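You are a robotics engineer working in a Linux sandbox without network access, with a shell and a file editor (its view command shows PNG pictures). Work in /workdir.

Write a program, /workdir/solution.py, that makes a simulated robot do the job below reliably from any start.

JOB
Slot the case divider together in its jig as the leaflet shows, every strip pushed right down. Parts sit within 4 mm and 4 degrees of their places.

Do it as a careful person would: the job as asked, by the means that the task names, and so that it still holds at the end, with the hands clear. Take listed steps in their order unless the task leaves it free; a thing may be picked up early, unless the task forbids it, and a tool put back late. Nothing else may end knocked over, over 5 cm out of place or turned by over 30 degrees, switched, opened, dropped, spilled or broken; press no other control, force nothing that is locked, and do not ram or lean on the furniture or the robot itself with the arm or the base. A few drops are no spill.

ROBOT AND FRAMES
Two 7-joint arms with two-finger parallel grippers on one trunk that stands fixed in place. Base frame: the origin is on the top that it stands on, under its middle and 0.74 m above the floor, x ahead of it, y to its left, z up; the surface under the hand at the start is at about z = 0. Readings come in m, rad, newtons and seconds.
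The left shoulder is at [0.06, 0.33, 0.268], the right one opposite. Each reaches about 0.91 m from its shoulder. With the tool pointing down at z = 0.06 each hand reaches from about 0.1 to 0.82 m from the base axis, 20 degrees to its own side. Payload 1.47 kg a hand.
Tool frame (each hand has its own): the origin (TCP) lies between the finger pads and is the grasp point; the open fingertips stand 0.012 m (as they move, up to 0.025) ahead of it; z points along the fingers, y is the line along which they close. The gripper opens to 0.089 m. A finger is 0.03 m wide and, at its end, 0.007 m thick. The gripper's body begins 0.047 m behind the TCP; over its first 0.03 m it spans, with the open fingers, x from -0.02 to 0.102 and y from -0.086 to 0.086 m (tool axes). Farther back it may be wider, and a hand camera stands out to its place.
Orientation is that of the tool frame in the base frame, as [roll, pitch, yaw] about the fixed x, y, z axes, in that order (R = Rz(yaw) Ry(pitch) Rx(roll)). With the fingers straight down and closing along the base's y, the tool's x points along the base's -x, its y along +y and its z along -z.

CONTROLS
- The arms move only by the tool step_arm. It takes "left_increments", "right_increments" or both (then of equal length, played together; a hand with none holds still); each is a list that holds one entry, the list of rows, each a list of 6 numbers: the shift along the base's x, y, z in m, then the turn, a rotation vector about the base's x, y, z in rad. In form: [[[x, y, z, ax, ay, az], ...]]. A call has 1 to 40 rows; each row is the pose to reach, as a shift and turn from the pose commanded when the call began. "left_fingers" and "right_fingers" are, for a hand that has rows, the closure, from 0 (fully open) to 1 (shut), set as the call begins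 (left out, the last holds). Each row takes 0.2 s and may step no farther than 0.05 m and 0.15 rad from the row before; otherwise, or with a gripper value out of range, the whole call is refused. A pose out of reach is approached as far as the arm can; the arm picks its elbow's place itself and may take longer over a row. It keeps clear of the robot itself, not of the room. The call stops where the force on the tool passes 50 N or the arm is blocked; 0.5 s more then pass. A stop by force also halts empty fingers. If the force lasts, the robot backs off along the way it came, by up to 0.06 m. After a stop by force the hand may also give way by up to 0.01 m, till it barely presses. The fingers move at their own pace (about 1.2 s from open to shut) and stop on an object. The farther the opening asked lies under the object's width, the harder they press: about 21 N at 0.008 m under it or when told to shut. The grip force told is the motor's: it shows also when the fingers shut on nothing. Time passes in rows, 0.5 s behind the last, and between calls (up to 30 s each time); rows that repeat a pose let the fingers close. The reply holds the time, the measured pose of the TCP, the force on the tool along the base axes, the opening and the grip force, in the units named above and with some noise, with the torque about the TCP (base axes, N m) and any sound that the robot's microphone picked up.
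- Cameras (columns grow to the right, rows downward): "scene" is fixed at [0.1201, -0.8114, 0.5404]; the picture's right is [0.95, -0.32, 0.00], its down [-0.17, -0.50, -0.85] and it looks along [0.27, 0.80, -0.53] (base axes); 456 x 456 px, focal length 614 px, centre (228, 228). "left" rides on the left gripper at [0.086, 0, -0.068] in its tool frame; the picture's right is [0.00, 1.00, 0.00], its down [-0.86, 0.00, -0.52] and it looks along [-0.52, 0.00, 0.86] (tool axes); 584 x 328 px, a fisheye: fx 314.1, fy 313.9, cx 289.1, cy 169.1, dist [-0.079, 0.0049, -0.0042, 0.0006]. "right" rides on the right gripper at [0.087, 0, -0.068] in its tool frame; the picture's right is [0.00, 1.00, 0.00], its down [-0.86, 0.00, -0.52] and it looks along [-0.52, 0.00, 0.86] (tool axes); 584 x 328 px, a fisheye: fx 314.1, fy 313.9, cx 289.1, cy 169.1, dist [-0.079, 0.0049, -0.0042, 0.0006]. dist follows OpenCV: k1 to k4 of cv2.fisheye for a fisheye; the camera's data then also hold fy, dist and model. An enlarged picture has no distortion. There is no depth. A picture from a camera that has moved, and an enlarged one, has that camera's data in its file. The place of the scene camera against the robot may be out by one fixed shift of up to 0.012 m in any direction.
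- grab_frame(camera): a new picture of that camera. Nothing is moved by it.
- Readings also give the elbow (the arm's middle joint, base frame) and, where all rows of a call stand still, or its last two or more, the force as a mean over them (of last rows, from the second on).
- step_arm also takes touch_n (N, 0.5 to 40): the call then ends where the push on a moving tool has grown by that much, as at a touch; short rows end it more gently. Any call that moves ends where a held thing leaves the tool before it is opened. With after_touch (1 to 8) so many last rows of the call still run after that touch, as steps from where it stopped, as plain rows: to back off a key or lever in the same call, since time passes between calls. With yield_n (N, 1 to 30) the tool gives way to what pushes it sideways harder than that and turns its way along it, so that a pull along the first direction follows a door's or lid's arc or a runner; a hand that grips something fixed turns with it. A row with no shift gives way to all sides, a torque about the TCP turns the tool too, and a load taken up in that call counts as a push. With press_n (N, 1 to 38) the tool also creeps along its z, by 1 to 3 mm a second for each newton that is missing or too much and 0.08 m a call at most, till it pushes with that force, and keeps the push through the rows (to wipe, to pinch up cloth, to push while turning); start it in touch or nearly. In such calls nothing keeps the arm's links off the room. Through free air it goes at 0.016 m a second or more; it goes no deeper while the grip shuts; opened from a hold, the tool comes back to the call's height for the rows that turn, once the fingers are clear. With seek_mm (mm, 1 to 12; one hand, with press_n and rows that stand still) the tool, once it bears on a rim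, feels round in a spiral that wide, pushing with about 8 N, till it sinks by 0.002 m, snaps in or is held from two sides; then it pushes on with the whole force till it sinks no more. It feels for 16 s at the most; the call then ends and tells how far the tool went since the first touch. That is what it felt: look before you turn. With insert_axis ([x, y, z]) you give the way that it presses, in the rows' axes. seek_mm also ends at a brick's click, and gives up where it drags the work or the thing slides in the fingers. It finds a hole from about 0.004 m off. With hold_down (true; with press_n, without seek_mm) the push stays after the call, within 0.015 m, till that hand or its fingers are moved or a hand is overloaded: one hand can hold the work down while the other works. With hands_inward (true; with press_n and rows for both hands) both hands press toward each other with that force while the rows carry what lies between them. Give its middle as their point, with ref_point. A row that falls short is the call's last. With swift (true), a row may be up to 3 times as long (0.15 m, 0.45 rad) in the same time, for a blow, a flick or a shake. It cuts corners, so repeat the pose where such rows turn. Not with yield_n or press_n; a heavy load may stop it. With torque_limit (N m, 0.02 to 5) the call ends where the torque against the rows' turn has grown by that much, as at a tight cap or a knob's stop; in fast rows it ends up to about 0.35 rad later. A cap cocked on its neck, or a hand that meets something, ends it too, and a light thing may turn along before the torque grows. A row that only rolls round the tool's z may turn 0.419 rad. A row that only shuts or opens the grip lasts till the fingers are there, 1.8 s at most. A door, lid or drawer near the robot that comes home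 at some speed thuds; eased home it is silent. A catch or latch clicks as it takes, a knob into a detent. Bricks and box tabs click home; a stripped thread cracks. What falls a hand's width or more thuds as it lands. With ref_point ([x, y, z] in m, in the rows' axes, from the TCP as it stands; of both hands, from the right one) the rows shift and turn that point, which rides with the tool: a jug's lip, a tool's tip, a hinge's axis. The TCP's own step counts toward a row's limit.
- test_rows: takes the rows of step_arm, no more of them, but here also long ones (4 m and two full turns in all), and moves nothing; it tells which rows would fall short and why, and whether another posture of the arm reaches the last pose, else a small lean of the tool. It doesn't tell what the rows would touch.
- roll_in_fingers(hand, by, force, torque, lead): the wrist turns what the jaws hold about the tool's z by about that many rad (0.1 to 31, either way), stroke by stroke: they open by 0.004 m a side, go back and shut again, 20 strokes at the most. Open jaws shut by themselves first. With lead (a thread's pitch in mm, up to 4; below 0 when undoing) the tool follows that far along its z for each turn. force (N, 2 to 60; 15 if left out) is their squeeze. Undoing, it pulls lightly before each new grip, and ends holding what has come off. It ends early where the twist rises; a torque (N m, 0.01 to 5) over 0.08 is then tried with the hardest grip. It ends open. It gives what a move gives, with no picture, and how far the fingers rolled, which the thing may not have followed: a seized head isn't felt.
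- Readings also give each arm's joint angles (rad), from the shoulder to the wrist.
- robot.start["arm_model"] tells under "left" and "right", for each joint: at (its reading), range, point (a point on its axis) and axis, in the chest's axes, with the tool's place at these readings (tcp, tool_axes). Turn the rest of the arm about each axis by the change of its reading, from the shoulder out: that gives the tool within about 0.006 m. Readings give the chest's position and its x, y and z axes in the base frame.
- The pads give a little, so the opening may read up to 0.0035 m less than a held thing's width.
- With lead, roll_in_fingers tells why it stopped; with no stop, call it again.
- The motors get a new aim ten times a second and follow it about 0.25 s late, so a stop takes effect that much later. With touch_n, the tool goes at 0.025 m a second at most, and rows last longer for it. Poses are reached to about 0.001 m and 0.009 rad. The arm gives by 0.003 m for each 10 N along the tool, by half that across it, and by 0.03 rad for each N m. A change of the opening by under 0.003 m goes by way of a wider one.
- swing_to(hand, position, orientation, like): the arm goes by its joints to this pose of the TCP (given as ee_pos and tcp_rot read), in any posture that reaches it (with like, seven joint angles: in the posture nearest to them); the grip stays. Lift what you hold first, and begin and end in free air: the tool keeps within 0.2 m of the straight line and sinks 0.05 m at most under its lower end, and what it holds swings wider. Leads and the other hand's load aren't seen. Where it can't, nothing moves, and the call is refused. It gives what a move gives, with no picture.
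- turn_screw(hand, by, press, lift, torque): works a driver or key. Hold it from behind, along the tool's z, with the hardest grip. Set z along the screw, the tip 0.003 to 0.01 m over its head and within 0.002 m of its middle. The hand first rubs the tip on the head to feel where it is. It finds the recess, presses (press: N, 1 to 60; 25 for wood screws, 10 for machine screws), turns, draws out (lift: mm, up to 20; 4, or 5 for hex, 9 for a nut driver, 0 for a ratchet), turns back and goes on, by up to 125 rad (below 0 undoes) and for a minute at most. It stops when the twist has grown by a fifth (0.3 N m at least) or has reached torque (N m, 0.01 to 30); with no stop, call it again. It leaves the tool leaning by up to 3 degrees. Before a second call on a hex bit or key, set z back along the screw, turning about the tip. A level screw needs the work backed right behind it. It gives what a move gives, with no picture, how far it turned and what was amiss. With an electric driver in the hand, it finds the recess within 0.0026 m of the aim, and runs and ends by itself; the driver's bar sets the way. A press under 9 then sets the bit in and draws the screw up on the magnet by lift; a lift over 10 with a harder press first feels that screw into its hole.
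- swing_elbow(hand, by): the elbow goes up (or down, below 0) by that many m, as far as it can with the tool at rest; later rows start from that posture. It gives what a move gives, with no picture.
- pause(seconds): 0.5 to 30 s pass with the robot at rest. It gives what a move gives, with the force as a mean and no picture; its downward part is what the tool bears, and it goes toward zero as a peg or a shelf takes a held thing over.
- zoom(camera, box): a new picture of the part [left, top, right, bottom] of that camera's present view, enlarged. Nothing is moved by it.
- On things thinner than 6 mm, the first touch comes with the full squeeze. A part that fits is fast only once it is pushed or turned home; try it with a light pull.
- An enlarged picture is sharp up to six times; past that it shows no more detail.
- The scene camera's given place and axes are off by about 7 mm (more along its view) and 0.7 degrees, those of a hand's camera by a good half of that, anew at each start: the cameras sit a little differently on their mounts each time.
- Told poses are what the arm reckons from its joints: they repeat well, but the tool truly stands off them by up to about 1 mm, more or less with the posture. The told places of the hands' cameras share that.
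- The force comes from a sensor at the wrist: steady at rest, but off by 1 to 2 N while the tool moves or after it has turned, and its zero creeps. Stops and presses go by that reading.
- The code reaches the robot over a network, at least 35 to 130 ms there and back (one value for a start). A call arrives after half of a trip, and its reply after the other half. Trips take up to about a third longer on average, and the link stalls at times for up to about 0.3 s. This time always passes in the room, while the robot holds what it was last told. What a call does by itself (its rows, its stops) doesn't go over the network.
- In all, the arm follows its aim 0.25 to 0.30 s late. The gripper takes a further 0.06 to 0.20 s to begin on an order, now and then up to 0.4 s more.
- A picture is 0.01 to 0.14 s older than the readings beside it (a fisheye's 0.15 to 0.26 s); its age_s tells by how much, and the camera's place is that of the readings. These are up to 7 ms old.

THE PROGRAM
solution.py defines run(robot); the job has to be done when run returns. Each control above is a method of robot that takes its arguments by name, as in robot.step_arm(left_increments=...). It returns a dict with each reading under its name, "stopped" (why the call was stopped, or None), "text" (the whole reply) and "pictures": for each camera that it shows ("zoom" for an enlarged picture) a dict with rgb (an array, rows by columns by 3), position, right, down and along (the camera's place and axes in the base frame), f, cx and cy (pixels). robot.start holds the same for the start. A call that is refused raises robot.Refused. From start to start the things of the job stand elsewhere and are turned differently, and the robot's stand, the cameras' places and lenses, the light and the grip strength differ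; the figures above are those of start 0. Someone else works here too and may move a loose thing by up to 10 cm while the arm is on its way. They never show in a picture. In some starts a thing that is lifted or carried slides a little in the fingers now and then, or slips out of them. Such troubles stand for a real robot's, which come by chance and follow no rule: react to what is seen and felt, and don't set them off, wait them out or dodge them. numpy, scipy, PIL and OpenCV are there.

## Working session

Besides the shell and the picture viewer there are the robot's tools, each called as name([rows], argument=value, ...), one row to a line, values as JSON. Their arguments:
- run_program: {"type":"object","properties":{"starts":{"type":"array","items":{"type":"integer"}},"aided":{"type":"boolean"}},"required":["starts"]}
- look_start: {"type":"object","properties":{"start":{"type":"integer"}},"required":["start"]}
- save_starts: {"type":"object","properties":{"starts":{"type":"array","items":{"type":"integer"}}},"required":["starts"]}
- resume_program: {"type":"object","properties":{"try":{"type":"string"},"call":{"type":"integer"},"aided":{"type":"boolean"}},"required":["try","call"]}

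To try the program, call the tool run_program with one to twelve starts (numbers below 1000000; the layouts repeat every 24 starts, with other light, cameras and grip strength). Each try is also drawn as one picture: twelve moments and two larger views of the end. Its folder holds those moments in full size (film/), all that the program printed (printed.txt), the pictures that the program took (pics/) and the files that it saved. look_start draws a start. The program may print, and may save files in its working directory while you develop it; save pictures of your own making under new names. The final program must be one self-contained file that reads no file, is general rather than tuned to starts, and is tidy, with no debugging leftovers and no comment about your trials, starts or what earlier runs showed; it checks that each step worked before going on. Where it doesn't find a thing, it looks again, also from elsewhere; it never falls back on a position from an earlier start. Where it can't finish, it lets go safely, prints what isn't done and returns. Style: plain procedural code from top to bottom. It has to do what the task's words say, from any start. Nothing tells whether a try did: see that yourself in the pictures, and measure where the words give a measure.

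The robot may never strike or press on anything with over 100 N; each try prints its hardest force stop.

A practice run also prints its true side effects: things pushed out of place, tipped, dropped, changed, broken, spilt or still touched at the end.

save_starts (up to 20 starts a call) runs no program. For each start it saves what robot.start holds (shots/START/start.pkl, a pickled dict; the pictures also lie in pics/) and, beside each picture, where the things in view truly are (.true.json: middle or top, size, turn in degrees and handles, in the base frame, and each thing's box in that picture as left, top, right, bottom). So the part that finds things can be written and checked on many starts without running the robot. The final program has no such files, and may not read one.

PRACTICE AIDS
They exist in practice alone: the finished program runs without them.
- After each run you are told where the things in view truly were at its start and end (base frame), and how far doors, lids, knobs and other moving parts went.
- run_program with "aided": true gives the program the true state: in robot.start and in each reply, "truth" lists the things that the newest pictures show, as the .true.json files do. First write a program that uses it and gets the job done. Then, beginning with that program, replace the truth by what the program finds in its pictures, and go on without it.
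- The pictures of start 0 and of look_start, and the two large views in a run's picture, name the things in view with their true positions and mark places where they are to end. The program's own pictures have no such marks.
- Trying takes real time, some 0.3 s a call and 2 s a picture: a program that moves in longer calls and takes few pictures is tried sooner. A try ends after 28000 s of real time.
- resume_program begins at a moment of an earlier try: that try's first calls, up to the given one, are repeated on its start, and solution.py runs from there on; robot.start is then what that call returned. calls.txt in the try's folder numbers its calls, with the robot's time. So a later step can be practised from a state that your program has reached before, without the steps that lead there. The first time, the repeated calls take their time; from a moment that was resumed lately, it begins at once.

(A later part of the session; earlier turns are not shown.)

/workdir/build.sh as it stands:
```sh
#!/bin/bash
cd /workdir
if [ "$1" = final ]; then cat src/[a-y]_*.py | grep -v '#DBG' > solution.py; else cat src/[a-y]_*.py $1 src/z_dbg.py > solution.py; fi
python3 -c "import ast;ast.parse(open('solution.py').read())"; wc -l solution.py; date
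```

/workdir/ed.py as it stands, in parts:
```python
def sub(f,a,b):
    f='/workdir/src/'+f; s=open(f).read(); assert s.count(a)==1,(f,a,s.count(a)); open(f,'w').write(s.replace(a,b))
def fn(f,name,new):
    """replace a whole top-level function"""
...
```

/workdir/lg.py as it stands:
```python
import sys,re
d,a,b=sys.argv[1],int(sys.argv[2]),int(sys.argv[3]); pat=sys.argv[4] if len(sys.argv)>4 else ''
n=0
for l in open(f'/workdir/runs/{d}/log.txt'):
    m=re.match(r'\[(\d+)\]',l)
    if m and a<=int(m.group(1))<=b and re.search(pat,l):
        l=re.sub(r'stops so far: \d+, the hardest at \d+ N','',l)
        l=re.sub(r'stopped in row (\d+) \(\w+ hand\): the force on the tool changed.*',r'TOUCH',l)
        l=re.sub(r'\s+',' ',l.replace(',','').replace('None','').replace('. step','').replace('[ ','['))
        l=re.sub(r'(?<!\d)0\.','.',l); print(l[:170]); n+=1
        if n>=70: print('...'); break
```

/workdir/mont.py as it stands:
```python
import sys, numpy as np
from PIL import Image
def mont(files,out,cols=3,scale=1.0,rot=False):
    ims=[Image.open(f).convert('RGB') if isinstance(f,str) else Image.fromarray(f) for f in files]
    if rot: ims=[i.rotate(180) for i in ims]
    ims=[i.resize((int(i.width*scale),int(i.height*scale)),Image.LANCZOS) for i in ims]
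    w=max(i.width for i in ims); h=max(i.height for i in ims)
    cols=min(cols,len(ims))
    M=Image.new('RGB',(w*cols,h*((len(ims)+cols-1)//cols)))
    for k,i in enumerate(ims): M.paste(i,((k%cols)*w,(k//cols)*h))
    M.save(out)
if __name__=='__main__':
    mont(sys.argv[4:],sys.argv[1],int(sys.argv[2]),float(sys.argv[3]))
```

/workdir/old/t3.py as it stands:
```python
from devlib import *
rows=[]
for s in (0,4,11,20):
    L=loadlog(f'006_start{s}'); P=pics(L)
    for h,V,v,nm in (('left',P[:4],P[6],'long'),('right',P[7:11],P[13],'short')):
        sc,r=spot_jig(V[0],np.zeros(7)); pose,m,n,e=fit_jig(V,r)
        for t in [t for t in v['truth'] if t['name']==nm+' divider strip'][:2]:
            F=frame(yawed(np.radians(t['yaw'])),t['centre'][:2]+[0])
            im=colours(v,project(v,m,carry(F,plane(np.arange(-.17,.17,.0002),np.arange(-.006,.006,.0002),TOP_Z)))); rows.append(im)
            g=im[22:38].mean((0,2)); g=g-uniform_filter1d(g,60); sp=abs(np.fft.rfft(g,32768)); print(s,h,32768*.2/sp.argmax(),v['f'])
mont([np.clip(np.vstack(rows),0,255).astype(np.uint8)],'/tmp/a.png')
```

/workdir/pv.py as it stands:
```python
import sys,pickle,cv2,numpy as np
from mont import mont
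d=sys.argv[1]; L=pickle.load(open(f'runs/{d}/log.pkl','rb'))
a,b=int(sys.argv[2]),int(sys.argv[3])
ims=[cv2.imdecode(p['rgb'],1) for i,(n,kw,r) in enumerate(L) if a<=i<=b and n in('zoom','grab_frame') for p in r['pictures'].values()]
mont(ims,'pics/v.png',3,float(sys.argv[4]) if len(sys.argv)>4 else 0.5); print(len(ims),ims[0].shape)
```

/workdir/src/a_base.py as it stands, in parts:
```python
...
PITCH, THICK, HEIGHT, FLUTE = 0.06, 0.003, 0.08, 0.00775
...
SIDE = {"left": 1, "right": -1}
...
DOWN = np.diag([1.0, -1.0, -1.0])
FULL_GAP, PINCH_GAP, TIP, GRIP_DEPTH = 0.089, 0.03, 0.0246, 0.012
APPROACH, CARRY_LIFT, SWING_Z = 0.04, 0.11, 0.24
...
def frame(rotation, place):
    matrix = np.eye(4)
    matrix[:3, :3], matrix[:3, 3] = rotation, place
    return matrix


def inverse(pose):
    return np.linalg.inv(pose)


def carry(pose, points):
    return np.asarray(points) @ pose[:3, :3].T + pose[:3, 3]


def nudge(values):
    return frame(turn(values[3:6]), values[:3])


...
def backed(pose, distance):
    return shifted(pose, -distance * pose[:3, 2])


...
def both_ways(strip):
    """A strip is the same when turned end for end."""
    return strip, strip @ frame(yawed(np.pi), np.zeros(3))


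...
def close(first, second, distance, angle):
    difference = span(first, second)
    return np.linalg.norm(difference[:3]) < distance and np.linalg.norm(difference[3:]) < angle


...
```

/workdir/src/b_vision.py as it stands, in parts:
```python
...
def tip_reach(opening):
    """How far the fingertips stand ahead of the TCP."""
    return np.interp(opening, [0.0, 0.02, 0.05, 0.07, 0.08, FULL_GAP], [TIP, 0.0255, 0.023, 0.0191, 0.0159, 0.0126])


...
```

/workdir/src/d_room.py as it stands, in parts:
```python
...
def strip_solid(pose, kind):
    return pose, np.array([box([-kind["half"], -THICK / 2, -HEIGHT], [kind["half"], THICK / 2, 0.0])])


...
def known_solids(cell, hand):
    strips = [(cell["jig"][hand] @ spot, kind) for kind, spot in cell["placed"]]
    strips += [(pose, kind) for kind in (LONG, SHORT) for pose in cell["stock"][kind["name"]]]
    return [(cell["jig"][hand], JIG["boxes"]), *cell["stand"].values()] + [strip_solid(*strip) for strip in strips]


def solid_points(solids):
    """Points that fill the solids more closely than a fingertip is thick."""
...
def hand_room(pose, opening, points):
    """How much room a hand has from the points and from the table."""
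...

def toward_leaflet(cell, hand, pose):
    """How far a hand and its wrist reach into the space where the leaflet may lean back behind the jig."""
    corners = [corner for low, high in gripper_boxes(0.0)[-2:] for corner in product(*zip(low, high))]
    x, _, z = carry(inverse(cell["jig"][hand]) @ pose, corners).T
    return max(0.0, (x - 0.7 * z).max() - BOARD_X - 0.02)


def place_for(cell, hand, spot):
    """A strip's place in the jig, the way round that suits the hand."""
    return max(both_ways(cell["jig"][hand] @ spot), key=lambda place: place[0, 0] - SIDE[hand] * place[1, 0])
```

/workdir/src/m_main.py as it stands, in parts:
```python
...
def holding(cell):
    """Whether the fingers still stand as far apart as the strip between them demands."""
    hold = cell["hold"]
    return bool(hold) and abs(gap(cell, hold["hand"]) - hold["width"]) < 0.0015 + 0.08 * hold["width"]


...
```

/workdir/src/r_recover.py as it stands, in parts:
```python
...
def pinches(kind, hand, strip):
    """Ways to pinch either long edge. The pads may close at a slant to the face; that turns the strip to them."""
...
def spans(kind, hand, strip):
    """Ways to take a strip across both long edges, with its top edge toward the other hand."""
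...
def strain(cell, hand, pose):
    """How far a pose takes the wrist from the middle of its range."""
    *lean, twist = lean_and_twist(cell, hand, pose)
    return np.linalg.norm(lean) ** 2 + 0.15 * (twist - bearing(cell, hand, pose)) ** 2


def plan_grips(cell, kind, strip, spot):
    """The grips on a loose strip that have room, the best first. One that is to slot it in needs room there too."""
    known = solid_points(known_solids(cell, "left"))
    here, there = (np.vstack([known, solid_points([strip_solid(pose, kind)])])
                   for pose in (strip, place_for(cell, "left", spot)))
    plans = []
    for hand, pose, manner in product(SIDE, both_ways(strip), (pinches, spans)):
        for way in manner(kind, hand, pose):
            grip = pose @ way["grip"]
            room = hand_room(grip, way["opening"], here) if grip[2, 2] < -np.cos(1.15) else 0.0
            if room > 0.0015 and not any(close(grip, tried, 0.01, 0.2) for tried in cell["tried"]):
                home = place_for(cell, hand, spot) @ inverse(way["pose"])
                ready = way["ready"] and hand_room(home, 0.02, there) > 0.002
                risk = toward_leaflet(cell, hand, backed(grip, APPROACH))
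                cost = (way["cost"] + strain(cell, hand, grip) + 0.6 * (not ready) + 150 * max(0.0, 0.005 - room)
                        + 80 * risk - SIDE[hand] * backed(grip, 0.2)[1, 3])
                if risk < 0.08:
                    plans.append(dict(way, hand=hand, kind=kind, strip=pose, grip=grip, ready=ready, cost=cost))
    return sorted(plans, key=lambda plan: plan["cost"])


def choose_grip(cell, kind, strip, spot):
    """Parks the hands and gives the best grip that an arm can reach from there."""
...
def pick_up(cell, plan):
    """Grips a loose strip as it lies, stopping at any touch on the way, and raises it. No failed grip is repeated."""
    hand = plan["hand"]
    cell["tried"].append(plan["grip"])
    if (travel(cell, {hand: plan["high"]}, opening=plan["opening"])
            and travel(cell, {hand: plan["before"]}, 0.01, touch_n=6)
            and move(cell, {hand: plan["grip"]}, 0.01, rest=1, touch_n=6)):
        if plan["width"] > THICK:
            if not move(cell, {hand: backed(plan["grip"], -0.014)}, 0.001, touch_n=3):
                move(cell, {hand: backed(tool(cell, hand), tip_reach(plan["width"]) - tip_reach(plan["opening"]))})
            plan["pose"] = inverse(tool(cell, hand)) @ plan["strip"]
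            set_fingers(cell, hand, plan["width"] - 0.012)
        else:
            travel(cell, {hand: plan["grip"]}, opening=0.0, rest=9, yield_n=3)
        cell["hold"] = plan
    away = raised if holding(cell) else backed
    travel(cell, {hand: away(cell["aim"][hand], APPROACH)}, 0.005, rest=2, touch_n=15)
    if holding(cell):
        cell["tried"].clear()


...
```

View /workdir/pics/v.png

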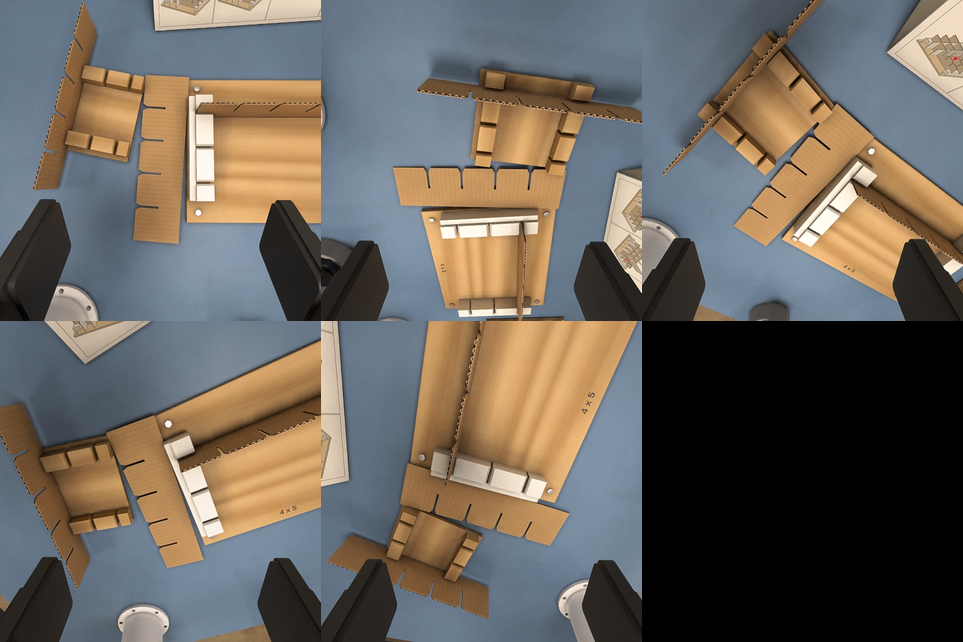

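```bash
cd /workdir && cp -r src old/src_v4 && cat ed.py && python3 - <<'EOF'
from ed import *
f='src/r_recover.py'
fn(f,'pinches','''def pinches(kind, at):
    """Ways to pinch either long edge. The pads may close at a slant to the face; that turns the strip to them."""
    for roll, pitch, slant, overlap in product((0.0, np.pi), 0.45 * np.arange(-2, 3), 0.3 * np.arange(-3, 4),
                                               (TIP + GRIP_DEPTH, 0.018)):
        pads = nudge([at, 0, -HEIGHT / 2, roll, 0, 0]) @ nudge([0, 0, (HEIGHT - overlap) / 2, 0, 0, 0])
        tool_pose = nudge([0, 0, 0, 0, pitch, 0]) @ frame(DOWN, [0.0, 0.0, TIP - overlap / 2])
        depth = overlap * np.cos(pitch) + 0.032 * np.sin(abs(pitch))
        yield {"grip": pads @ nudge([0, 0, 0, slant, 0, 0]) @ tool_pose, "pose": inverse(pads @ tool_pose),
               "width": THICK, "opening": 0.018 + depth * np.tan(abs(slant)),
               "ready": not roll and not pitch and abs(at) < kind["half"],
               "cost": abs(pitch) + 1.5 * slant ** 2 + 3 * slant ** 4 + 0.5 * (overlap < 0.02)}
''')
fn(f,'spans','''def spans(hand, strip, at):
    """Ways to take a strip across both long edges, with its top edge toward the other hand."""
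    face = nudge([at, 0, -HEIGHT / 2, -SIDE[hand] * np.pi / 2, 0, 0])
    level = np.arctan2(-(strip @ face)[2, 1], (strip @ face)[2, 2])
    for slant in ([level] if abs(level) < 0.1 else [np.clip(level, -0.3, 0.3), 0.0]):
        width = HEIGHT * np.cos(slant) + THICK * abs(np.sin(slant))
        height = tip_reach(width) + THICK - HEIGHT / 2 * abs(np.sin(slant))
        grip = face @ nudge([0, 0, 0, slant, 0, 0]) @ frame(DOWN, [0.0, 0.0, height])
        yield {"grip": grip, "pose": inverse(grip), "width": width, "opening": width + 0.008, "ready": False,
               "cost": 1.1 + 2 * abs(slant)}
''')
fn(f,'plan_grips','''def plan_grips(cell, kind, strip, spot):
    """The grips on a loose strip that have room, the best first. One that is to slot it in needs room there too."""
    known, half = solid_points(known_solids(cell, "left")), kind["half"]
    here, there = (np.vstack([known, solid_points([strip_solid(pose, kind)])])
                   for pose in (strip, place_for(cell, "left", spot)))
    places = np.r_[np.arange(0.03 - half, half - 0.02, 0.03), half - 0.008, 0.008 - half, half + 0.002, -0.002 - half]
    plans = []
    for hand, pose, at in product(SIDE, both_ways(strip), places):
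        for way in (*pinches(kind, at), *spans(hand, pose, at)):
            grip = pose @ way["grip"]
            room = hand_room(grip, way["opening"], here) if grip[2, 2] < -np.cos(1.15) else 0.0
            if (room > 0.0015 and not between_fingers(grip, way["opening"], known)
                    and not any(close(grip, tried, 0.01, 0.2) for tried in cell["tried"])):
                home = place_for(cell, hand, spot) @ inverse(way["pose"])
                ready = way["ready"] and hand_room(home, 0.02, there) > 0.002
                risk = toward_leaflet(cell, hand, backed(grip, APPROACH))
                cost = (way["cost"] + 5 * abs(at) + (abs(at) > half) + strain(cell, hand, grip) + 0.6 * (not ready)
                        + 150 * max(0.0, 0.005 - room) + 80 * risk - SIDE[hand] * backed(grip, 0.2)[1, 3])
                if risk < 0.08:
                    plans.append(dict(way, hand=hand, kind=kind, strip=pose, grip=grip, ready=ready, cost=cost))
    return sorted(plans, key=lambda plan: plan["cost"])
''')
sub(f,'away = raised if holding(cell) else backed','away = raised if cell["hold"] else backed')
sub('src/d_room.py','''def toward_leaflet''','''def between_fingers(pose, opening, points):
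    """Whether a hand's fingers would close on any of the points."""
    x, y, z = carry(inverse(pose), points).T
    return ((np.abs(x) < 0.016) & (np.abs(y) < opening / 2) & (z < tip_reach(opening) - 0.002)).any()


def toward_leaflet''')
EOF
./build.sh; sed -i '/way_out/d' t12.py; python3 mkdata.py 032_start25 032_start28 032_start30 032_start29 032_start26 2>&1 | tail -3; ls data | grep ^032 | wc -l; cat t11.py; cat t3.py | head -20
```

```text
def sub(f,a,b):
    f='/workdir/src/'+f; s=open(f).read(); assert s.count(a)==1,(f,a,s.count(a)); open(f,'w').write(s.replace(a,b))
def fn(f,name,new):
    """replace a whole top-level function"""
    import re
    f='/workdir/src/'+f; s=open(f).read(); i=s.index('\ndef '+name+'(')+1
    m=re.search(r'\n\n\n',s[i:]); j=i+m.start() if m else len(s.rstrip('\n'))
    if new.strip(): s=s[:i]+new.strip('\n')+s[j:]
    else: s=s[:i-3]+s[j:]
    open(f,'w').write(s)
1366 solution.py
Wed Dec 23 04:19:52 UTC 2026
54
from t3 import *
import os
from multiprocessing import Pool
cv2.setNumThreads(1)
def job(f):
    V,S,kn,mid,T,cell=pickle.load(open(f,'rb')); kind=LONG if kn=='long' else SHORT
    ALL.clear(); t0=time.time(); sc,pose=spot_loose(V,mid,kind,S)
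    pickle.dump(list(ALL),open('cand/'+os.path.basename(f),'wb'))
    err=lambda p:min([np.linalg.norm(centre(p)-t['centre']) for t in T]+[9])
    good=[s for s,p in ALL if err(p)<0.005]; bad=[s for s,p in ALL if err(p)>0.02]
    return '%s %s t%.0f dist %.2f tilt %s good %.2f (%d) bad %.2f err %.1f'%(f[5:-4],kn[0],time.time()-t0,min([np.linalg.norm((t['centre']-mid)[:2]) for t in T]+[9]),[t['tilt'] for t in T],max(good+[0]),len(good),max(bad+[0]),1000*err(pose) if pose is not None else -1)
os.makedirs('cand',exist_ok=True)
with Pool(2) as p:
    for r in p.imap(job,sorted(glob.glob('data/%s*.pkl'%(sys.argv[1] if sys.argv[1:] else '')))): print(r,flush=True)
from devlib import *
import re
def case(d):
    L=loadlog(d); P,_=pics(L,False)
    cell,hold,mid=pickle.load(open(sorted(glob.glob(f'runs/{d}/cell*.pkl'))[0],'rb'))
    kind=LONG if hold['kind']['name']=='long' else SHORT
    V=[P[k] for k in list(P)[-5:]]; h=V[0]['hand']
    for v in V: v['eye']=v['tool']@cell['mount'][h]
    n=open(f'runs/{d}/log.txt').read().count('PRESS')
    cell['placed']=STEPS[:n]; cell['stand']={}
    for t in V[2]['truth']:
        for k in (LONG,SHORT):
            if t['name']==k['name']+' strip stand':
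                cell['stand'][k['name']]=stand_solid(frame(yawed(np.radians(t['yaw']+90)),[*t['centre'][:2],TOP_Z]),k,k['count']/2-0.5)
    return V,cell,kind,mid,h
def draw(v,pose,kind,col=(255,0,0),im=None):
    im=v['rgb'].copy() if im is None else im
    p=project(v,carry(pose,np.insert(outline(kind),1,0.0,axis=1)))
    cv2.polylines(im,[np.int32(p*16)],True,col,1,cv2.LINE_AA,4); return im
if __name__=='__main__':Traceback (most recent call last):
  File "<stdin>", line 3, in <module>
  File "/workdir/ed.py", line 6, in fn
    f='/workdir/src/'+f; s=open(f).read(); i=s.index('\ndef '+name+'(')+1
                           ~~~~^^^
FileNotFoundError: [Errno 2] No such file or directory: '/workdir/src/src/r_recover.py'
```

```bash
cd /workdir && python3 - <<'EOF'
from ed import *
f='r_recover.py'
fn(f,'pinches','''def pinches(kind, at):
    """Ways to pinch either long edge. The pads may close at a slant to the face; that turns the strip to them."""
    for roll, pitch, slant, overlap in product((0.0, np.pi), 0.45 * np.arange(-2, 3), 0.3 * np.arange(-3, 4),
                                               (TIP + GRIP_DEPTH, 0.018)):
        pads = nudge([at, 0, -HEIGHT / 2, roll, 0, 0]) @ nudge([0, 0, (HEIGHT - overlap) / 2, 0, 0, 0])
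        tool_pose = nudge([0, 0, 0, 0, pitch, 0]) @ frame(DOWN, [0.0, 0.0, TIP - overlap / 2])
        depth = overlap * np.cos(pitch) + 0.032 * np.sin(abs(pitch))
        yield {"grip": pads @ nudge([0, 0, 0, slant, 0, 0]) @ tool_pose, "pose": inverse(pads @ tool_pose),
               "width": THICK, "opening": 0.018 + depth * np.tan(abs(slant)),
               "ready": not roll and not pitch and abs(at) < kind["half"],
               "cost": abs(pitch) + 1.5 * slant ** 2 + 3 * slant ** 4 + 0.5 * (overlap < 0.02)}
''')
fn(f,'spans','''def spans(hand, strip, at):
    """Ways to take a strip across both long edges, with its top edge toward the other hand."""
    face = nudge([at, 0, -HEIGHT / 2, -SIDE[hand] * np.pi / 2, 0, 0])
    level = np.arctan2(-(strip @ face)[2, 1], (strip @ face)[2, 2])
    for slant in ([level] if abs(level) < 0.1 else [np.clip(level, -0.3, 0.3), 0.0]):
        width = HEIGHT * np.cos(slant) + THICK * abs(np.sin(slant))
        height = tip_reach(width) + THICK - HEIGHT / 2 * abs(np.sin(slant))
        grip = face @ nudge([0, 0, 0, slant, 0, 0]) @ frame(DOWN, [0.0, 0.0, height])
        yield {"grip": grip, "pose": inverse(grip), "width": width, "opening": width + 0.008, "ready": False,
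               "cost": 1.1 + 2 * abs(slant)}
''')
fn(f,'plan_grips','''def plan_grips(cell, kind, strip, spot):
    """The grips on a loose strip that have room, the best first. One that is to slot it in needs room there too."""
    known, half = solid_points(known_solids(cell, "left")), kind["half"]
    here, there = (np.vstack([known, solid_points([strip_solid(pose, kind)])])
                   for pose in (strip, place_for(cell, "left", spot)))
    places = np.r_[np.arange(0.03 - half, half - 0.02, 0.03), half - 0.008, 0.008 - half, half + 0.002, -0.002 - half]
    plans = []
    for hand, pose, at in product(SIDE, both_ways(strip), places):
        for way in (*pinches(kind, at), *spans(hand, pose, at)):
            grip = pose @ way["grip"]
            room = hand_room(grip, way["opening"], here) if grip[2, 2] < -np.cos(1.15) else 0.0
            if (room > 0.0015 and not between_fingers(grip, way["opening"], known)
                    and not any(close(grip, tried, 0.01, 0.2) for tried in cell["tried"])):
                home = place_for(cell, hand, spot) @ inverse(way["pose"])
                ready = way["ready"] and hand_room(home, 0.02, there) > 0.002
                risk = toward_leaflet(cell, hand, backed(grip, APPROACH))
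                cost = (way["cost"] + 5 * abs(at) + (abs(at) > half) + strain(cell, hand, grip) + 0.6 * (not ready)
                        + 150 * max(0.0, 0.005 - room) + 80 * risk - SIDE[hand] * backed(grip, 0.2)[1, 3])
                if risk < 0.08:
                    plans.append(dict(way, hand=hand, kind=kind, strip=pose, grip=grip, ready=ready, cost=cost))
    return sorted(plans, key=lambda plan: plan["cost"])
''')
sub(f,'away = raised if holding(cell) else backed','away = raised if cell["hold"] else backed')
sub('d_room.py','''def toward_leaflet''','''def between_fingers(pose, opening, points):
    """Whether a hand's fingers would close on any of the points."""
    x, y, z = carry(inverse(pose), points).T
    return ((np.abs(x) < 0.016) & (np.abs(y) < opening / 2) & (z < tip_reach(opening) - 0.002)).any()


def toward_leaflet''')
EOF
./build.sh; head -12 devlib.py; timeout 560 python3 t11.py 032 | cut -c1-110 | awk '{ if ($(NF)>6 || $(NF)<0) print }'; ls cand | grep -c ^032
```

```text
1370 solution.py
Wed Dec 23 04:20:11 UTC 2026
import pickle,glob,numpy as np,cv2,time,sys
from mont import mont
np.set_printoptions(precision=4,suppress=True,linewidth=200)
for _f in sorted(glob.glob('/workdir/src/[a-y]_*.py')): exec(compile(open(_f).read(),_f,'exec'))
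def truth(*a): pass
def loadlog(d):
    L=pickle.load(open(f'/workdir/runs/{d}/log.pkl','rb'))
    for n,kw,r in L:
        for p in r['pictures'].values(): p['rgb']=cv2.imdecode(p['rgb'],1)
    return L
class Stub:
    def __init__(s,L): s.start=L[0][2]
54
```

```bash
cd /workdir && timeout 570 python3 t12.py 032 | cut -c1-120
```

```text
032_start25_112 35 n304 t4.1 l c0.6 w0.00 at -0.14 z[ 0. -0. -1.] slant 0.3 lean [-0.3 0. -0.1]
032_start25_140 68 n236 t3.5 l c1.7 w0.00 at -0.03 z[ 0. -0. -1.] slant 0.6 lean [-0.6 0. -0.1]
032_start25_152 67 n256 t3.5 l c1.7 w0.00 at -0.03 z[ 0. -0. -1.] slant 0.6 lean [-0.6 0. -0.1]
032_start25_179 92 n4 t3.9 r c3.1 w0.08 at -0.14 z[0. 1. 0.] slant 0.0 lean [-0. -0. -0.1] meet [0.7 0.3 0.4] [-0.8 -0.3
032_start25_191 92 n4 t3.6 r c3.1 w0.08 at -0.14 z[0. 1. 0.] slant 0.0 lean [-0. -0. -0.1] meet [0.7 0.3 0.4] [-0.8 -0.3
032_start26_113 60 n207 t4.1 r c2.4 w0.00 at -0.14 z[ 0. -0. -1.] slant 0.3 lean [ 0.8 -0. -0. ]
032_start26_125 60 n211 t4.0 r c2.3 w0.00 at -0.14 z[ 0. -0. -1.] slant 0.3 lean [ 0.8 -0. -0. ]
032_start26_196 86 n236 t3.3 r c2.0 w0.08 at 0.00 z[ 0. 1. -0.1] slant 0.0 lean [ 0.1 -0.1 1.1] meet [0.7 0.1 0.2] [-0.8
032_start26_208 84 n236 t3.4 r c2.1 w0.08 at 0.00 z[ 0. 1. -0.1] slant 0.0 lean [ 0.1 -0.1 1.1] meet [0.7 0.1 0.2] [-0.8
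032_start26_280 33 n374 t4.0 r c0.7 w0.00 at 0.11 z[ 0. -0. -1.] slant 0.3 lean [-0.3 -0. 0. ]
032_start26_292 33 n387 t4.1 r c0.7 w0.00 at 0.11 z[ 0. -0. -1.] slant 0.3 lean [-0.3 -0. 0. ]
032_start26_347 91 n83 t2.9 r c1.7 w0.08 at 0.00 z[0. 1. 0.] slant 0.0 lean [ 0. -0.3 0. ] meet [0.7 0.2 0.3] [-0.8 -0.2
032_start26_374 90 n616 t2.5 r c1.7 w0.08 at 0.00 z[0. 1. 0.] slant 0.0 lean [ 0. -0. 0.] meet [0.7 0.2 0.3] [-0.8 -0.2 
032_start26_400 91 n210 t2.5 r c2.0 w0.08 at 0.00 z[0. 1. 0.] slant 0.0 lean [ 0. -0. 0.3] meet [0.7 0.2 0.3] [-0.8 -0.2
032_start26_426 90 n168 t2.4 r c2.0 w0.08 at 0.00 z[0. 1. 0.] slant 0.0 lean [ 0. -0. 0.3] meet [0.7 0.2 0.3] [-0.8 -0.2
032_start26_496 22 n1447 t3.5 r c0.1 w0.00 at 0.03 z[ 0. -0. -1.] slant 0.3 lean [-0. -0.2 -0.1]
032_start26_508 21 n1484 t3.7 r c0.1 w0.00 at 0.03 z[ 0. -0. -1.] slant 0.3 lean [-0. -0.2 -0.1]
032_start26_563 52 n851 t3.2 r c0.3 w0.00 at -0.03 z[ 0. -0. -1.] slant 0.3 lean [ 0.6 -0. 0.1]
032_start28_195 91 n258 t2.5 r c2.3 w0.08 at 0.00 z[0. 1. 0.] slant 0.0 lean [ 0. -0. 0.] meet [0.8 0.1 0.2] [-0.8 -0.2 
032_start28_207 89 n290 t2.6 l c2.2 w0.00 at -0.06 z[ 0. -0. -1.] slant 0.6 lean [-1. -0. 0.]
032_start28_229 89 n340 t2.3 l c2.2 w0.00 at -0.06 z[ 0. -0. -1.] slant 0.6 lean [-1. 0. -0.]
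032_start28_289 29 n440 t4.1 r c0.6 w0.00 at -0.11 z[ 0. -0. -1.] slant 0.3 lean [-0.2 -0. 0.1]
032_start28_344 33 n592 t3.6 r c0.7 w0.00 at 0.11 z[ 0. -0. -1.] slant 0.3 lean [-0.2 -0.2 0.1]
032_start28_399 123 n704 t2.6 r c0.8 w0.00 at 0.00 z[0. 0. 1.] slant 0.3 lean [ 0.7 -0.1 0.1] meet [1.5 0.1 0.4] [-1.6 -
032_start28_57 54 n408 t3.5 r c1.7 w0.00 at 0.12 z[ 0. -0. -1.] slant 0.3 lean [ 0.7 -0. -0. ]
032_start28_81 57 n336 t3.6 r c1.9 w0.00 at -0.12 z[ 0. -0. -1.] slant 0.3 lean [ 0.7 -0. -0. ]
032_start29_116 58 n98 t3.3 r c3.4 w0.08 at -0.12 z[ 0. 1. -0.3] slant 0.0 lean [0.2 0. 0. ] meet [0.5 0.3 0.4] [-0.6 -0
032_start29_141 59 n108 t3.4 r c3.4 w0.08 at -0.12 z[ 0. 1. -0.3] slant 0.0 lean [0.2 0. 0.1] meet [0.5 0.3 0.4] [-0.6 -
032_start29_225 87 n526 t2.4 r c1.9 w0.00 at 0.00 z[ 0. -0. -1.] slant 0.6 lean [ 1. -0.3 0.2]
032_start29_237 89 n526 t2.5 r c1.9 w0.00 at 0.00 z[ 0. -0. -1.] slant 0.6 lean [ 1. -0.3 0.3]
032_start29_381 101 n128 t2.6 r c2.7 w0.00 at 0.00 z[0. 0. 1.] slant 0.6 lean [ 0.8 0. -0.2] meet [1.5 0.1 0.4] [-1.6 -0
032_start29_56 56 n94 t3.1 r c3.5 w0.08 at -0.12 z[ 0. 1. -0.3] slant 0.0 lean [0.3 0. 0. ] meet [0.5 0.3 0.4] [-0.6 -0.
032_start29_68 56 n94 t3.0 r c3.5 w0.08 at -0.12 z[ 0. 1. -0.3] slant 0.0 lean [0.3 0. 0. ] meet [0.5 0.3 0.4] [-0.6 -0.
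032_start29_92 59 n124 t3.1 r c3.3 w0.08 at -0.12 z[ 0. 1. -0.] slant 0.0 lean [0.5 0. 0.1] meet [0.7 0.2 0.4] [-0.8 -0.
032_start30_189 89 n323 t2.4 l c1.6 w0.08 at 0.00 z[ 0. -1. -0.] slant 0.0 lean [-0. -0. -0.3] meet [-0.7 0.1 -0.2] [ 0.
032_start30_273 36 n12 t3.1 l c3.3 w0.08 at -0.03 z[ 0. -1. -0.] slant 0.0 lean [-0.9 -0.2 0.2] meet [-0.8 0.1 -0.2] [ 0
032_start30_285 36 n6 t2.9 l c3.3 w0.08 at -0.03 z[ 0. -1. -0.] slant 0.0 lean [-0.9 -0.2 0.2] meet [-0.8 0.1 -0.2] [ 0.
032_start30_357 87 n140 t3.0 r c2.3 w0.08 at -0.11 z[ 0. 1. -0.] slant 0.0 lean [ 0. -0. 0.] meet [0.7 0.3 0.4] [-0.7 -0
032_start30_381 87 n428 t2.2 l c2.0 w0.00 at -0.03 z[ 0. -0. -1.] slant 0.6 lean [-1. -0.3 -0.3]
032_start30_409 88 n566 t2.4 l c2.4 w0.00 at 0.09 z[ 0. -0. -1.] slant 0.6 lean [-1. -0.4 -0.3]
032_start30_523 88 n59 t2.4 r c3.2 w0.00 at 0.00 z[0. 0. 1.] slant 0.6 lean [-1. -0.1 0. ] meet [1.5 0.1 0.4] [-1.6 -0.1
032_start30_535 90 n30 t2.4 r c4.7 w0.00 at 0.00 z[0. 0. 1.] slant 0.9 lean [-0.7 -0. 0. ] meet [1.5 0.1 0.4] [-1.6 -0.1
032_start30_557 89 n74 t2.4 l c2.5 w0.08 at 0.00 z[ 0. -1. -0.] slant 0.0 lean [ 0. -0. 0.] meet [-0.7 0.2 -0.3] [ 0.8 -
032_start30_60 91 n432 t3.3 r c1.9 w0.08 at 0.00 z[0. 1. 0.] slant 0.0 lean [0. 0. 1.6] meet [0.8 0.1 0.2] [-0.8 -0.2 0.
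032_start30_72 90 n454 t3.2 r c1.9 w0.08 at 0.00 z[0. 1. 0.] slant 0.0 lean [0. 0. 1.6] meet [0.8 0.1 0.2] [-0.8 -0.2 0.
```

```bash
cd /workdir && cat mkresume.py; grep DUMP runs/032_start30/log.txt runs/032_start29/log.txt; python3 mkresume.py 032_start30:260 032_start25:166 032_start28:182 032_start29:43; ./build.sh r1.py
```

```text
"""python3 mkresume.py [more] dir[:call] ... -> r1.py"""
from t3 import *
import zlib,base64
out={}; more=0
for a in sys.argv[1:]:
    if a.isdigit(): more=int(a); continue
    d,_,n=a.partition(':')
    fs=sorted(glob.glob(f'runs/{d}/cell{n or "*"}.pkl'),key=lambda f:int(re.findall(r'cell(\d+)',f)[0]))
    cell,kind,mid=pickle.load(open(fs[0],'rb'))
    if 'kind' in kind:
        V,cell,kind,mid,h=case(d); cell.update(hold=None,tried=[])
        cell['lens']={h:dict(l,rgb=np.zeros_like(l['rgb'])) for h,l in cell['lens'].items()}
    clock=cell.pop('now')['clock']
    out[clock]=(cell,kind['name'],mid); print(d,fs[0].split('/')[-1],clock)
open('r1.py','w').write('''

import pickle as _p2, zlib as _z, base64 as _b
_CELLS = _p2.loads(_z.decompress(_b.b64decode(%r)))
def run(robot):
    global fetch
    cell, name, near = _CELLS[min(_CELLS, key=lambda c: abs(c - robot.start["clock"]))]
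    n = len(cell["placed"])
    cell.update(robot=robot, now=robot.start, placed=STEPS[:n], last_seen=near)
    cell["aim"] = {h: cell["aim"][h] if close(cell["aim"][h], tool(cell, h), 0.003, 0.02) else tool(cell, h) for h in SIDE}
    real, fetch = fetch, lambda *a: None
    try:
        for kind, spot in STEPS[n:n + 1 + %d]:
            install(cell, kind, spot)
            cell["placed"].append((kind, spot))
            fetch = real
        print("DONE")
    except (Unfinished, robot.Refused) as trouble:
        print("Not done:", trouble)
    for hand in SIDE:
        rise(cell, hand, 0.25)
'''%(base64.b64encode(zlib.compress(pickle.dumps(out,4))).decode(),more))
runs/032_start30/log.txt:[47] DUMP long [ 0.4202 -0.0496  0.1621]
runs/032_start30/log.txt:[151] DUMP long [0.4253 0.2957 0.1583]
runs/032_start30/log.txt:[176] DUMP long [0.3594 0.2968 0.1626]
runs/032_start30/log.txt:[260] DUMP short [ 0.31   -0.1855  0.1619]
runs/032_start30/log.txt:[294] DUMP short [ 0.2895 -0.3497  0.1002]
runs/032_start30/log.txt:[322] DUMP short [ 0.248  -0.3879  0.0799]
runs/032_start30/log.txt:[344] DUMP short [ 0.2605 -0.3652  0.0821]
runs/032_start30/log.txt:[369] DUMP short [ 0.2604 -0.0004  0.2593]
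runs/032_start30/log.txt:[397] DUMP short [ 0.3218 -0.0021  0.2595]
runs/032_start30/log.txt:[454] DUMP short [ 0.2569 -0.362   0.1627]
runs/032_start30/log.txt:[510] DUMP short [ 0.2841 -0.3149  0.1623]
runs/032_start30/log.txt:[544] DUMP short [ 0.2633 -0.3685  0.0509]
runs/032_start30/log.txt:[617] DUMP short [ 0.2622 -0.4513  0.151 ]
runs/032_start29/log.txt:[43] DUMP long [0.3481 0.0065 0.1624]
runs/032_start29/log.txt:[79] DUMP long [0.3175 0.1577 0.0332]
runs/032_start29/log.txt:[103] DUMP long [0.3183 0.1347 0.057 ]
runs/032_start29/log.txt:[128] DUMP long [0.3163 0.1571 0.0325]
runs/032_start29/log.txt:[212] DUMP long [ 0.3575 -0.0292  0.1615]
runs/032_start29/log.txt:[313] DUMP short [ 0.3605 -0.3729  0.1617]
runs/032_start29/log.txt:[368] DUMP short [ 0.3605 -0.2538  0.1613]
032_start30 cell260.pkl 549.7
032_start25 cell166.pkl 376.7
032_start28 cell182.pkl 406.4
032_start29 cell43.pkl 75.7
1391 solution.py
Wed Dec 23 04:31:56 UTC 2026
```

resume_program(try="032_start30", call=260, aided=true)

```text
start 30: the program ran to its end; ended at 709 s after 70 calls; force stops 0; side effects: none; picture: runs/033_start30/film.png
truly, at the start (base frame, m): long divider strip middle [0.422, 0.294, 0.052], turned -19.0 degrees; long divider strip middle [0.407, 0.252, 0.052], turned -19.0 degrees; long divider strip middle [0.392, 0.209, 0.052], turned -19.0 degrees; short divider strip middle [0.281, -0.321, 0.052], turned 11.0 degrees; short divider strip middle [0.29, -0.365, 0.052], turned 11.0 degrees; short divider strip middle [0.298, -0.41, 0.052], turned 11.0 degrees; short divider strip middle [0.307, -0.454, 0.052], turned 11.0 degrees; leaflet middle [0.646, -0.14, 0.133], turned -98.0 degrees; short strip stand middle [0.294, -0.387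, 0.018], turned -79.0 degrees; long strip stand middle [0.407, 0.252, 0.018], turned -109.0 degrees
truly, at the end (base frame, m): long divider strip middle [0.3, -0.049, 0.052], turned 90.0 degrees; long divider strip middle [0.36, -0.049, 0.052], turned -90.0 degrees; long divider strip middle [0.42, -0.049, 0.052], turned 90.0 degrees; short divider strip middle [0.359, 0.04, 0.052], turned 0.0 degrees; short divider strip middle [0.29, -0.364, 0.052], turned 11.0 degrees; short divider strip middle [0.298, -0.406, 0.052], turned 11.0 degrees; short divider strip middle [0.307, -0.45, 0.052], turned 11.0 degrees; long strip stand middle [0.408, 0.254, 0.018], turned -110.0 degrees; leaflet middle [0.646, -0.14, 0.133], turned -98.0 degrees
DONE
```

resume_program(try="032_start25", call=166, aided=true)

```text
start 25: the program ran to its end; ended at 544 s after 68 calls; force stops 0; side effects: none; picture: runs/034_start25/film.png
truly, at the start (base frame, m): long divider strip middle [0.433, 0.306, 0.052], turned -8.0 degrees; long divider strip middle [0.426, 0.262, 0.052], turned -8.0 degrees; long divider strip middle [0.42, 0.217, 0.052], turned -8.0 degrees; short divider strip middle [0.444, -0.315, 0.052], turned 0.0 degrees; short divider strip middle [0.444, -0.36, 0.052], turned 0.0 degrees; short divider strip middle [0.443, -0.405, 0.052], turned 0.0 degrees; short divider strip middle [0.443, -0.45, 0.052], turned 0.0 degrees; leaflet middle [0.701, -0.03, 0.133], turned -86.0 degrees; long strip stand middle [0.426, 0.262, 0.018], turned -98.0 degrees; short strip stand middle [0.443, -0.383, 0.018], turned -90.0 degrees
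truly, at the end (base frame, m): long divider strip middle [0.436, 0.314, 0.052], turned -12.0 degrees; long divider strip middle [0.36, -0.051, 0.052], turned -90.0 degrees; long divider strip middle [0.419, -0.05, 0.052], turned -90.0 degrees; short divider strip middle [0.444, -0.315, 0.052], turned 0.0 degrees; short divider strip middle [0.444, -0.36, 0.052], turned 0.0 degrees; short divider strip middle [0.443, -0.405, 0.052], turned 0.0 degrees; short divider strip middle [0.443, -0.45, 0.052], turned 0.0 degrees; long strip stand middle [0.428, 0.27, 0.018], turned -102.0 degrees; short strip stand middle [0.443, -0.383, 0.018], turned -90.0 degrees; leaflet middle [0.701, -0.03, 0.133], turned -86.0 degrees
DONE
```

resume_program(try="032_start28", call=182, aided=true)

```text
start 28: the program ran to its end; ended at 576 s after 70 calls; force stops 0; side effects: none; picture: runs/035_start28/film.png
truly, at the start (base frame, m): long divider strip middle [0.409, 0.289, 0.052], turned 1.0 degrees; long divider strip middle [0.41, 0.244, 0.052], turned 1.0 degrees; long divider strip middle [0.411, 0.199, 0.052], turned 1.0 degrees; short divider strip middle [0.401, -0.274, 0.052], turned 11.0 degrees; short divider strip middle [0.409, -0.318, 0.052], turned 11.0 degrees; short divider strip middle [0.418, -0.362, 0.052], turned 11.0 degrees; short divider strip middle [0.427, -0.406, 0.052], turned 11.0 degrees; long strip stand middle [0.41, 0.244, 0.018], turned -89.0 degrees; short strip stand middle [0.414, -0.34, 0.018], turned -79.0 degrees; leaflet middle [0.679, -0.04, 0.133], turned -88.0 degrees
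truly, at the end (base frame, m): long divider strip middle [0.3, -0.051, 0.052], turned -90.0 degrees; long divider strip middle [0.36, -0.05, 0.052], turned -90.0 degrees; long divider strip middle [0.42, -0.049, 0.052], turned 90.0 degrees; short divider strip middle [0.401, -0.274, 0.052], turned 11.0 degrees; short divider strip middle [0.409, -0.318, 0.052], turned 11.0 degrees; short divider strip middle [0.418, -0.362, 0.052], turned 11.0 degrees; short divider strip middle [0.427, -0.406, 0.052], turned 11.0 degrees; long strip stand middle [0.41, 0.248, 0.018], turned -88.0 degrees; short strip stand middle [0.414, -0.34, 0.018], turned -79.0 degrees; leaflet middle [0.679, -0.04, 0.133], turned -88.0 degrees
DONE
```

```bash
cd /workdir; python3 lg.py 033_start30 24 44; python3 lg.py 034_start25 24 40;  python3 lg.py 035_start28 24 36; python3 lg.py 032_start29 68 104 'PLAN|LOOSE|step'; python3 pv.py 032_start29 57 69 0.5
```

```text
[24] . swin r 597.5 [.3237 -.2291 .3335] F [.0 .2 .2] T [-.03 .0 -.01] gap .0888 
[25] truth [.292 -.34 .063] 11.0 37 [.03 .096] mine-truth mm [-3.3 2. .4] 
[25] LOOSE short [.2891 -.3368 .04 ] 5 .5 [.2887 -.338 .0634] [.98 .2 -. ] [.12 -.58 .81] 
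[26] . swin l 614.6 [.3399 .4997 .3599] F [-.2 -.3 -.2] T [.04 -.03 .0] gap .0888 
[27] . swin r 616.7 [.3401 -.5 .3597] F [-.3 .3 .1] T [-.04 -.04 -.01] gap .0888 
[28] PLAN 6 0 left cost 3.31 opening .088 local [-.03 .019 -.04 -1.571 . -. ] lean [-.92 -.19 -. .2 ] 
[29] l 625.0 [.2494 -.2974 .2402] F [-.1 .2 -.2] T [-.04 -.03 .02] gap .0888 
[30] l 631.2 [.2499 -.297 .0979] F [.0 -.3 -.2] T [.0 .01 .01] gap .0888 
[31] l 633.6 [.2567 -.3287 .0741] F [.0 -.1 .0] T [.02 .01 .0] gap .0888 
[32] l 637.0 [.2589 -.3397 .0663] F [.2 .1 .1] T [.0 .02 -.02] gap .0888 
[33] l 638.4 [.2589 -.3399 .0671] F [.2 .2 1.8] T [-.02 .08 .0] gap .08 
[34] l 641.2 [.2591 -.3397 .1066] F [-.1 .1 -.2] T [-.03 -.01 .01] gap .08 
[35] l 642.9 [.2587 -.3395 .1574] F [-.2 .2 -.4] T [-.05 -.02 .02] gap .08 
[36] l 646.4 [.2589 -.0016 .2626] F [-.1 .5 .0] T [-.03 -.01 .01] gap .08 
[37] l 648.6 [.3313 .0091 .2636] F [-.4 .2 .1] T [.0 -.05 .04] gap .08 
[38] r 651.8 [.3737 -.0848 .3315] F [.2 -.1 .7] T [-.07 .0 .0] gap .0299 
[39] r 655.7 [.3855 -.0258 .2784] F [.1 .0 -.1] T [.01 .01 .01] gap .0299 
[40] r 657.3 [.3855 -.026 .2782] F [-.2 -1.1 -.1] T [.27 -.11 .01] gap .0032 
[40] HANDOVER True 
[41] l 658.3 [.3312 .0094 .2643] F [-.1 -.1 -.2] T [-.02 -.01 .0] gap .0888 
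[42] l 661.3 [.3447 .0744 .3385] F [-.7 -.2 -.1] T [.02 -.07 .07] gap .0888 
[43] . swin l 664.7 [.3397 .3797 .3603] F [-.6 -.4 -.1] T [.05 -.09 .0] gap .0888 
[44] r 665.5 [.3856 -.0259 .2782] F [.0 .0 -.1] T [.0 .0 .0] gap .0028 
[24] . swin l 425.8 [.3744 .0431 .3363] F [-.1 .0 .2] T [.01 -.01 .01] gap .0888 
[25] truth [.345 .159 .009] -4.0 92 [.0 .019] mine-truth mm [.1 -.1 1.9] 
[25] LOOSE long [.3453 .1592 .04 ] 5 .7 [.3451 .1589 .0109] [-1. .06 -.04] [.06 1. -.03] 
[26] . swin l 446.9 [.3395 .5007 .3597] F [-.1 -.2 -.1] T [.03 -.03 .02] gap .0888 
[27] . swin r 447.7 [.3399 -.5002 .3601] F [4.0 1.1 4.6] T [-.16 .56 .02] gap .0888 
[28] PLAN 4 0 right cost 3.05 opening .088 local [-.142 -.018 -.04 1.597 . . ] lean [-. -.04 -. -.06] 
[29] r 456.1 [.2012 .1688 .24] F [3.7 .7 4.6] T [-.09 .54 .01] gap .0888 
[30] r 463.9 [.2015 .1675 .0619] F [.0 .0 .1] T [-.01 .0 -.02] gap .0888 
[31] r 466.3 [.2028 .1678 .0225] F [.0 -.1 .1] T [.02 .0 .0] gap .0888 
[32] r 469.4 [.2033 .168 .0141] F [-.3 -.6 2.4] T [-.04 .04 -.01] gap .0866 TOUCH 
[33] r 470.2 [.2035 .168 .0165] F [-.1 .0 -.2] T [-.01 -.01 .0] gap .0858 
[34] r 471.4 [.2035 .1683 .017] F [-.3 -.6 1.7] T [.01 -.09 .05] gap .0799 
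[35] r 474.4 [.2029 .168 .0564] F [.0 .1 -.1] T [-.02 .01 .0] gap .0799 
[36] r 476.4 [.2025 .1681 .135] F [-.2 .1 .1] T [-.01 .0 .0] gap .0799 
[37] r 478.9 [.2026 .009 .2647] F [.0 .3 -.1] T [-.04 .01 -.01] gap .0799 
[38] r 482.3 [.2347 -.0655 .2691] F [1.1 .1 -.5] T [.02 .15 .11] gap .0799 
[39] l 485.5 [.3295 .0718 .3315] F [.2 .1 .1] T [.01 .04 -.02] gap .0296 
[40] l 489.6 [.3526 .0175 .2774] F [-.1 -.4 -.2] T [.02 -.01 .03] gap .0296 
[24] . swin l 453.7 [.3967 .1194 .3373] F [-.2 .0 -.2] T [.01 -.03 .0] gap .0889 
[25] truth [.36 .231 .038] 1.0 90 [.036 .039] mine-truth mm [.2 -.1 1.1] 
[25] LOOSE long [.3602 .2313 .04 ] 5 .67 [.3602 .2309 .0391] [-1. -.01 -. ] [-.01 1. .01] 
[26] . swin l 474.8 [.3392 .5001 .3606] F [.0 -.1 -.1] T [.03 .0 -.01] gap .0889 
[27] . swin r 475.6 [.3402 -.4996 .3596] F [-.2 .2 -.5] T [-.01 -.04 -.02] gap .0889 
[28] PLAN 284 0 left cost 2.13 opening .043 local [-.06 -.004 -.013 .6 -. . ] lean [-.96 -.01 -. .01] 
[29] l 481.2 [.3005 .2894 .2397] F [-.5 .6 .3] T [.0 -.05 .07] gap .0429 
[30] l 488.9 [.2993 .2892 .0654] F [-.5 -.5 -.3] T [.0 -.03 .05] gap .0429 
[31] l 491.3 [.3004 .257 .0427] F [.2 .1 .4] T [.04 .01 -.02] gap .0429 
[32] l 494.5 [.2975 .252 .0583] F [-2.0 -3.9 10.9] T [-.8 -.42 -.28] gap .0065 
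[33] l 497.4 [.2986 .2549 .0939] F [-.1 .1 -.2] T [-.01 -.01 .02] gap .0027 
[34] l 499.0 [.2986 .2552 .1602] F [-.3 .2 -.1] T [-.01 -.01 .04] gap .0027 
[35] l 501.9 [.2983 .025 .2699] F [.0 .0 -.1] T [-.01 .01 -.01] gap .0027 
[36] l 505.5 [.3003 .0004 .2881] F [.7 -.3 .0] T [.04 .11 .0] gap .0027 
[68] LOOSE long [.3168 .1618 .04 ] 5 .64 [.3176 .1615 .0233] [-1. -.04 -. ] [-.03 .83 .55] 
[71] PLAN 90 0 right cost 3.52 opening .085 local [-.12 -.008 -.038 1.271 . -. ] lean [.28 .01 . .04] 
[72] r 153.4 [.1981 .1439 .2405] F [-1.3 -1.3 -1.0] T [.21 -.2 -.08] gap .0848 
[73] r 160.9 [.1987 .1439 .0689] F [-.1 .1 .3] T [-.03 -.02 .0] gap .0848 
[74] r 163.3 [.198 .1551 .0301] F [.1 -.2 .0] T [.03 .03 .0] gap .0848 
[75] r 165.1 [.1977 .1565 .0268] F [.3 -.1 .6] T [-.03 .01 .01] gap .0848 TOUCH 
[76] r 165.9 [.1984 .1554 .0294] F [-.1 .1 .2] T [-.03 -.01 -.01] gap .0848 
[77] r 167.8 [.1989 .1561 .0333] F [-.7 -1.1 9.3] T [-.35 .03 -.02] gap .0696 
[78] r 169.2 [.1983 .1513 .0391] F [.1 -.1 .1] T [.0 .0 .0] gap .0668 stopped in row 4 (right hand): the held thing left the tool; the commanded pose is now the measured 
[79] r 170.4 [.1983 .1513 .039] F [-.2 .0 .0] T [.0 -.04 -.01] gap .0888 
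[80] r 173.2 [.1983 .1518 .2402] F [.1 .0 .0] T [.01 .0 .02] gap .0888 
[82] l 176.7 [.3401 .5 .3598] F [-.1 .2 .3] T [-.03 -.01 .01] gap .0888 
[92] LOOSE long [.3175 .1577 .04 ] 5 .59 [.3168 .1551 .0223] [-1. -.06 . ] [-.05 .86 .51] 
[95] PLAN 115 0 right cost 3.34 opening .088 local [-.12 -.019 -.04 1.571 . -. ] lean [.54 .03 . .06] 
[96] r 217.6 [.1988 .118 .2402] F [-.2 .5 .6] T [-.09 -.04 -.01] gap .0888 
[97] r 224.8 [.199 .1177 .0729] F [.2 .2 .2] T [-.06 .02 .02] gap .0888 
[98] r 227.3 [.1975 .1388 .0395] F [-.1 -.2 .0] T [.02 -.01 .0] gap .0888 
[99] r 228.9 [.1975 .1402 .0365] F [.1 .1 .3] T [-.03 -.03 .0] gap .0888 TOUCH 
[100] r 229.8 [.1973 .1385 .0383] F [-.3 .3 .1] T [-.05 -.03 -.02] gap .0888 
[101] r 231.0 [.1973 .1386 .0389] F [.1 -.2 1.2] T [-.05 -.02 -.01] gap .0679 
[102] r 233.6 [.1988 .1181 .073] F [.1 .0 .0] T [.0 .0 .01] gap .0679 
[103] r 234.8 [.1989 .1181 .0729] F [.1 .2 .1] T [-.03 .01 .01] gap .0888 
[104] r 237.3 [.198 .1176 .2399] F [.0 .0 -.3] T [.04 .0 .0] gap .0888 
5 (584, 584, 3)
```

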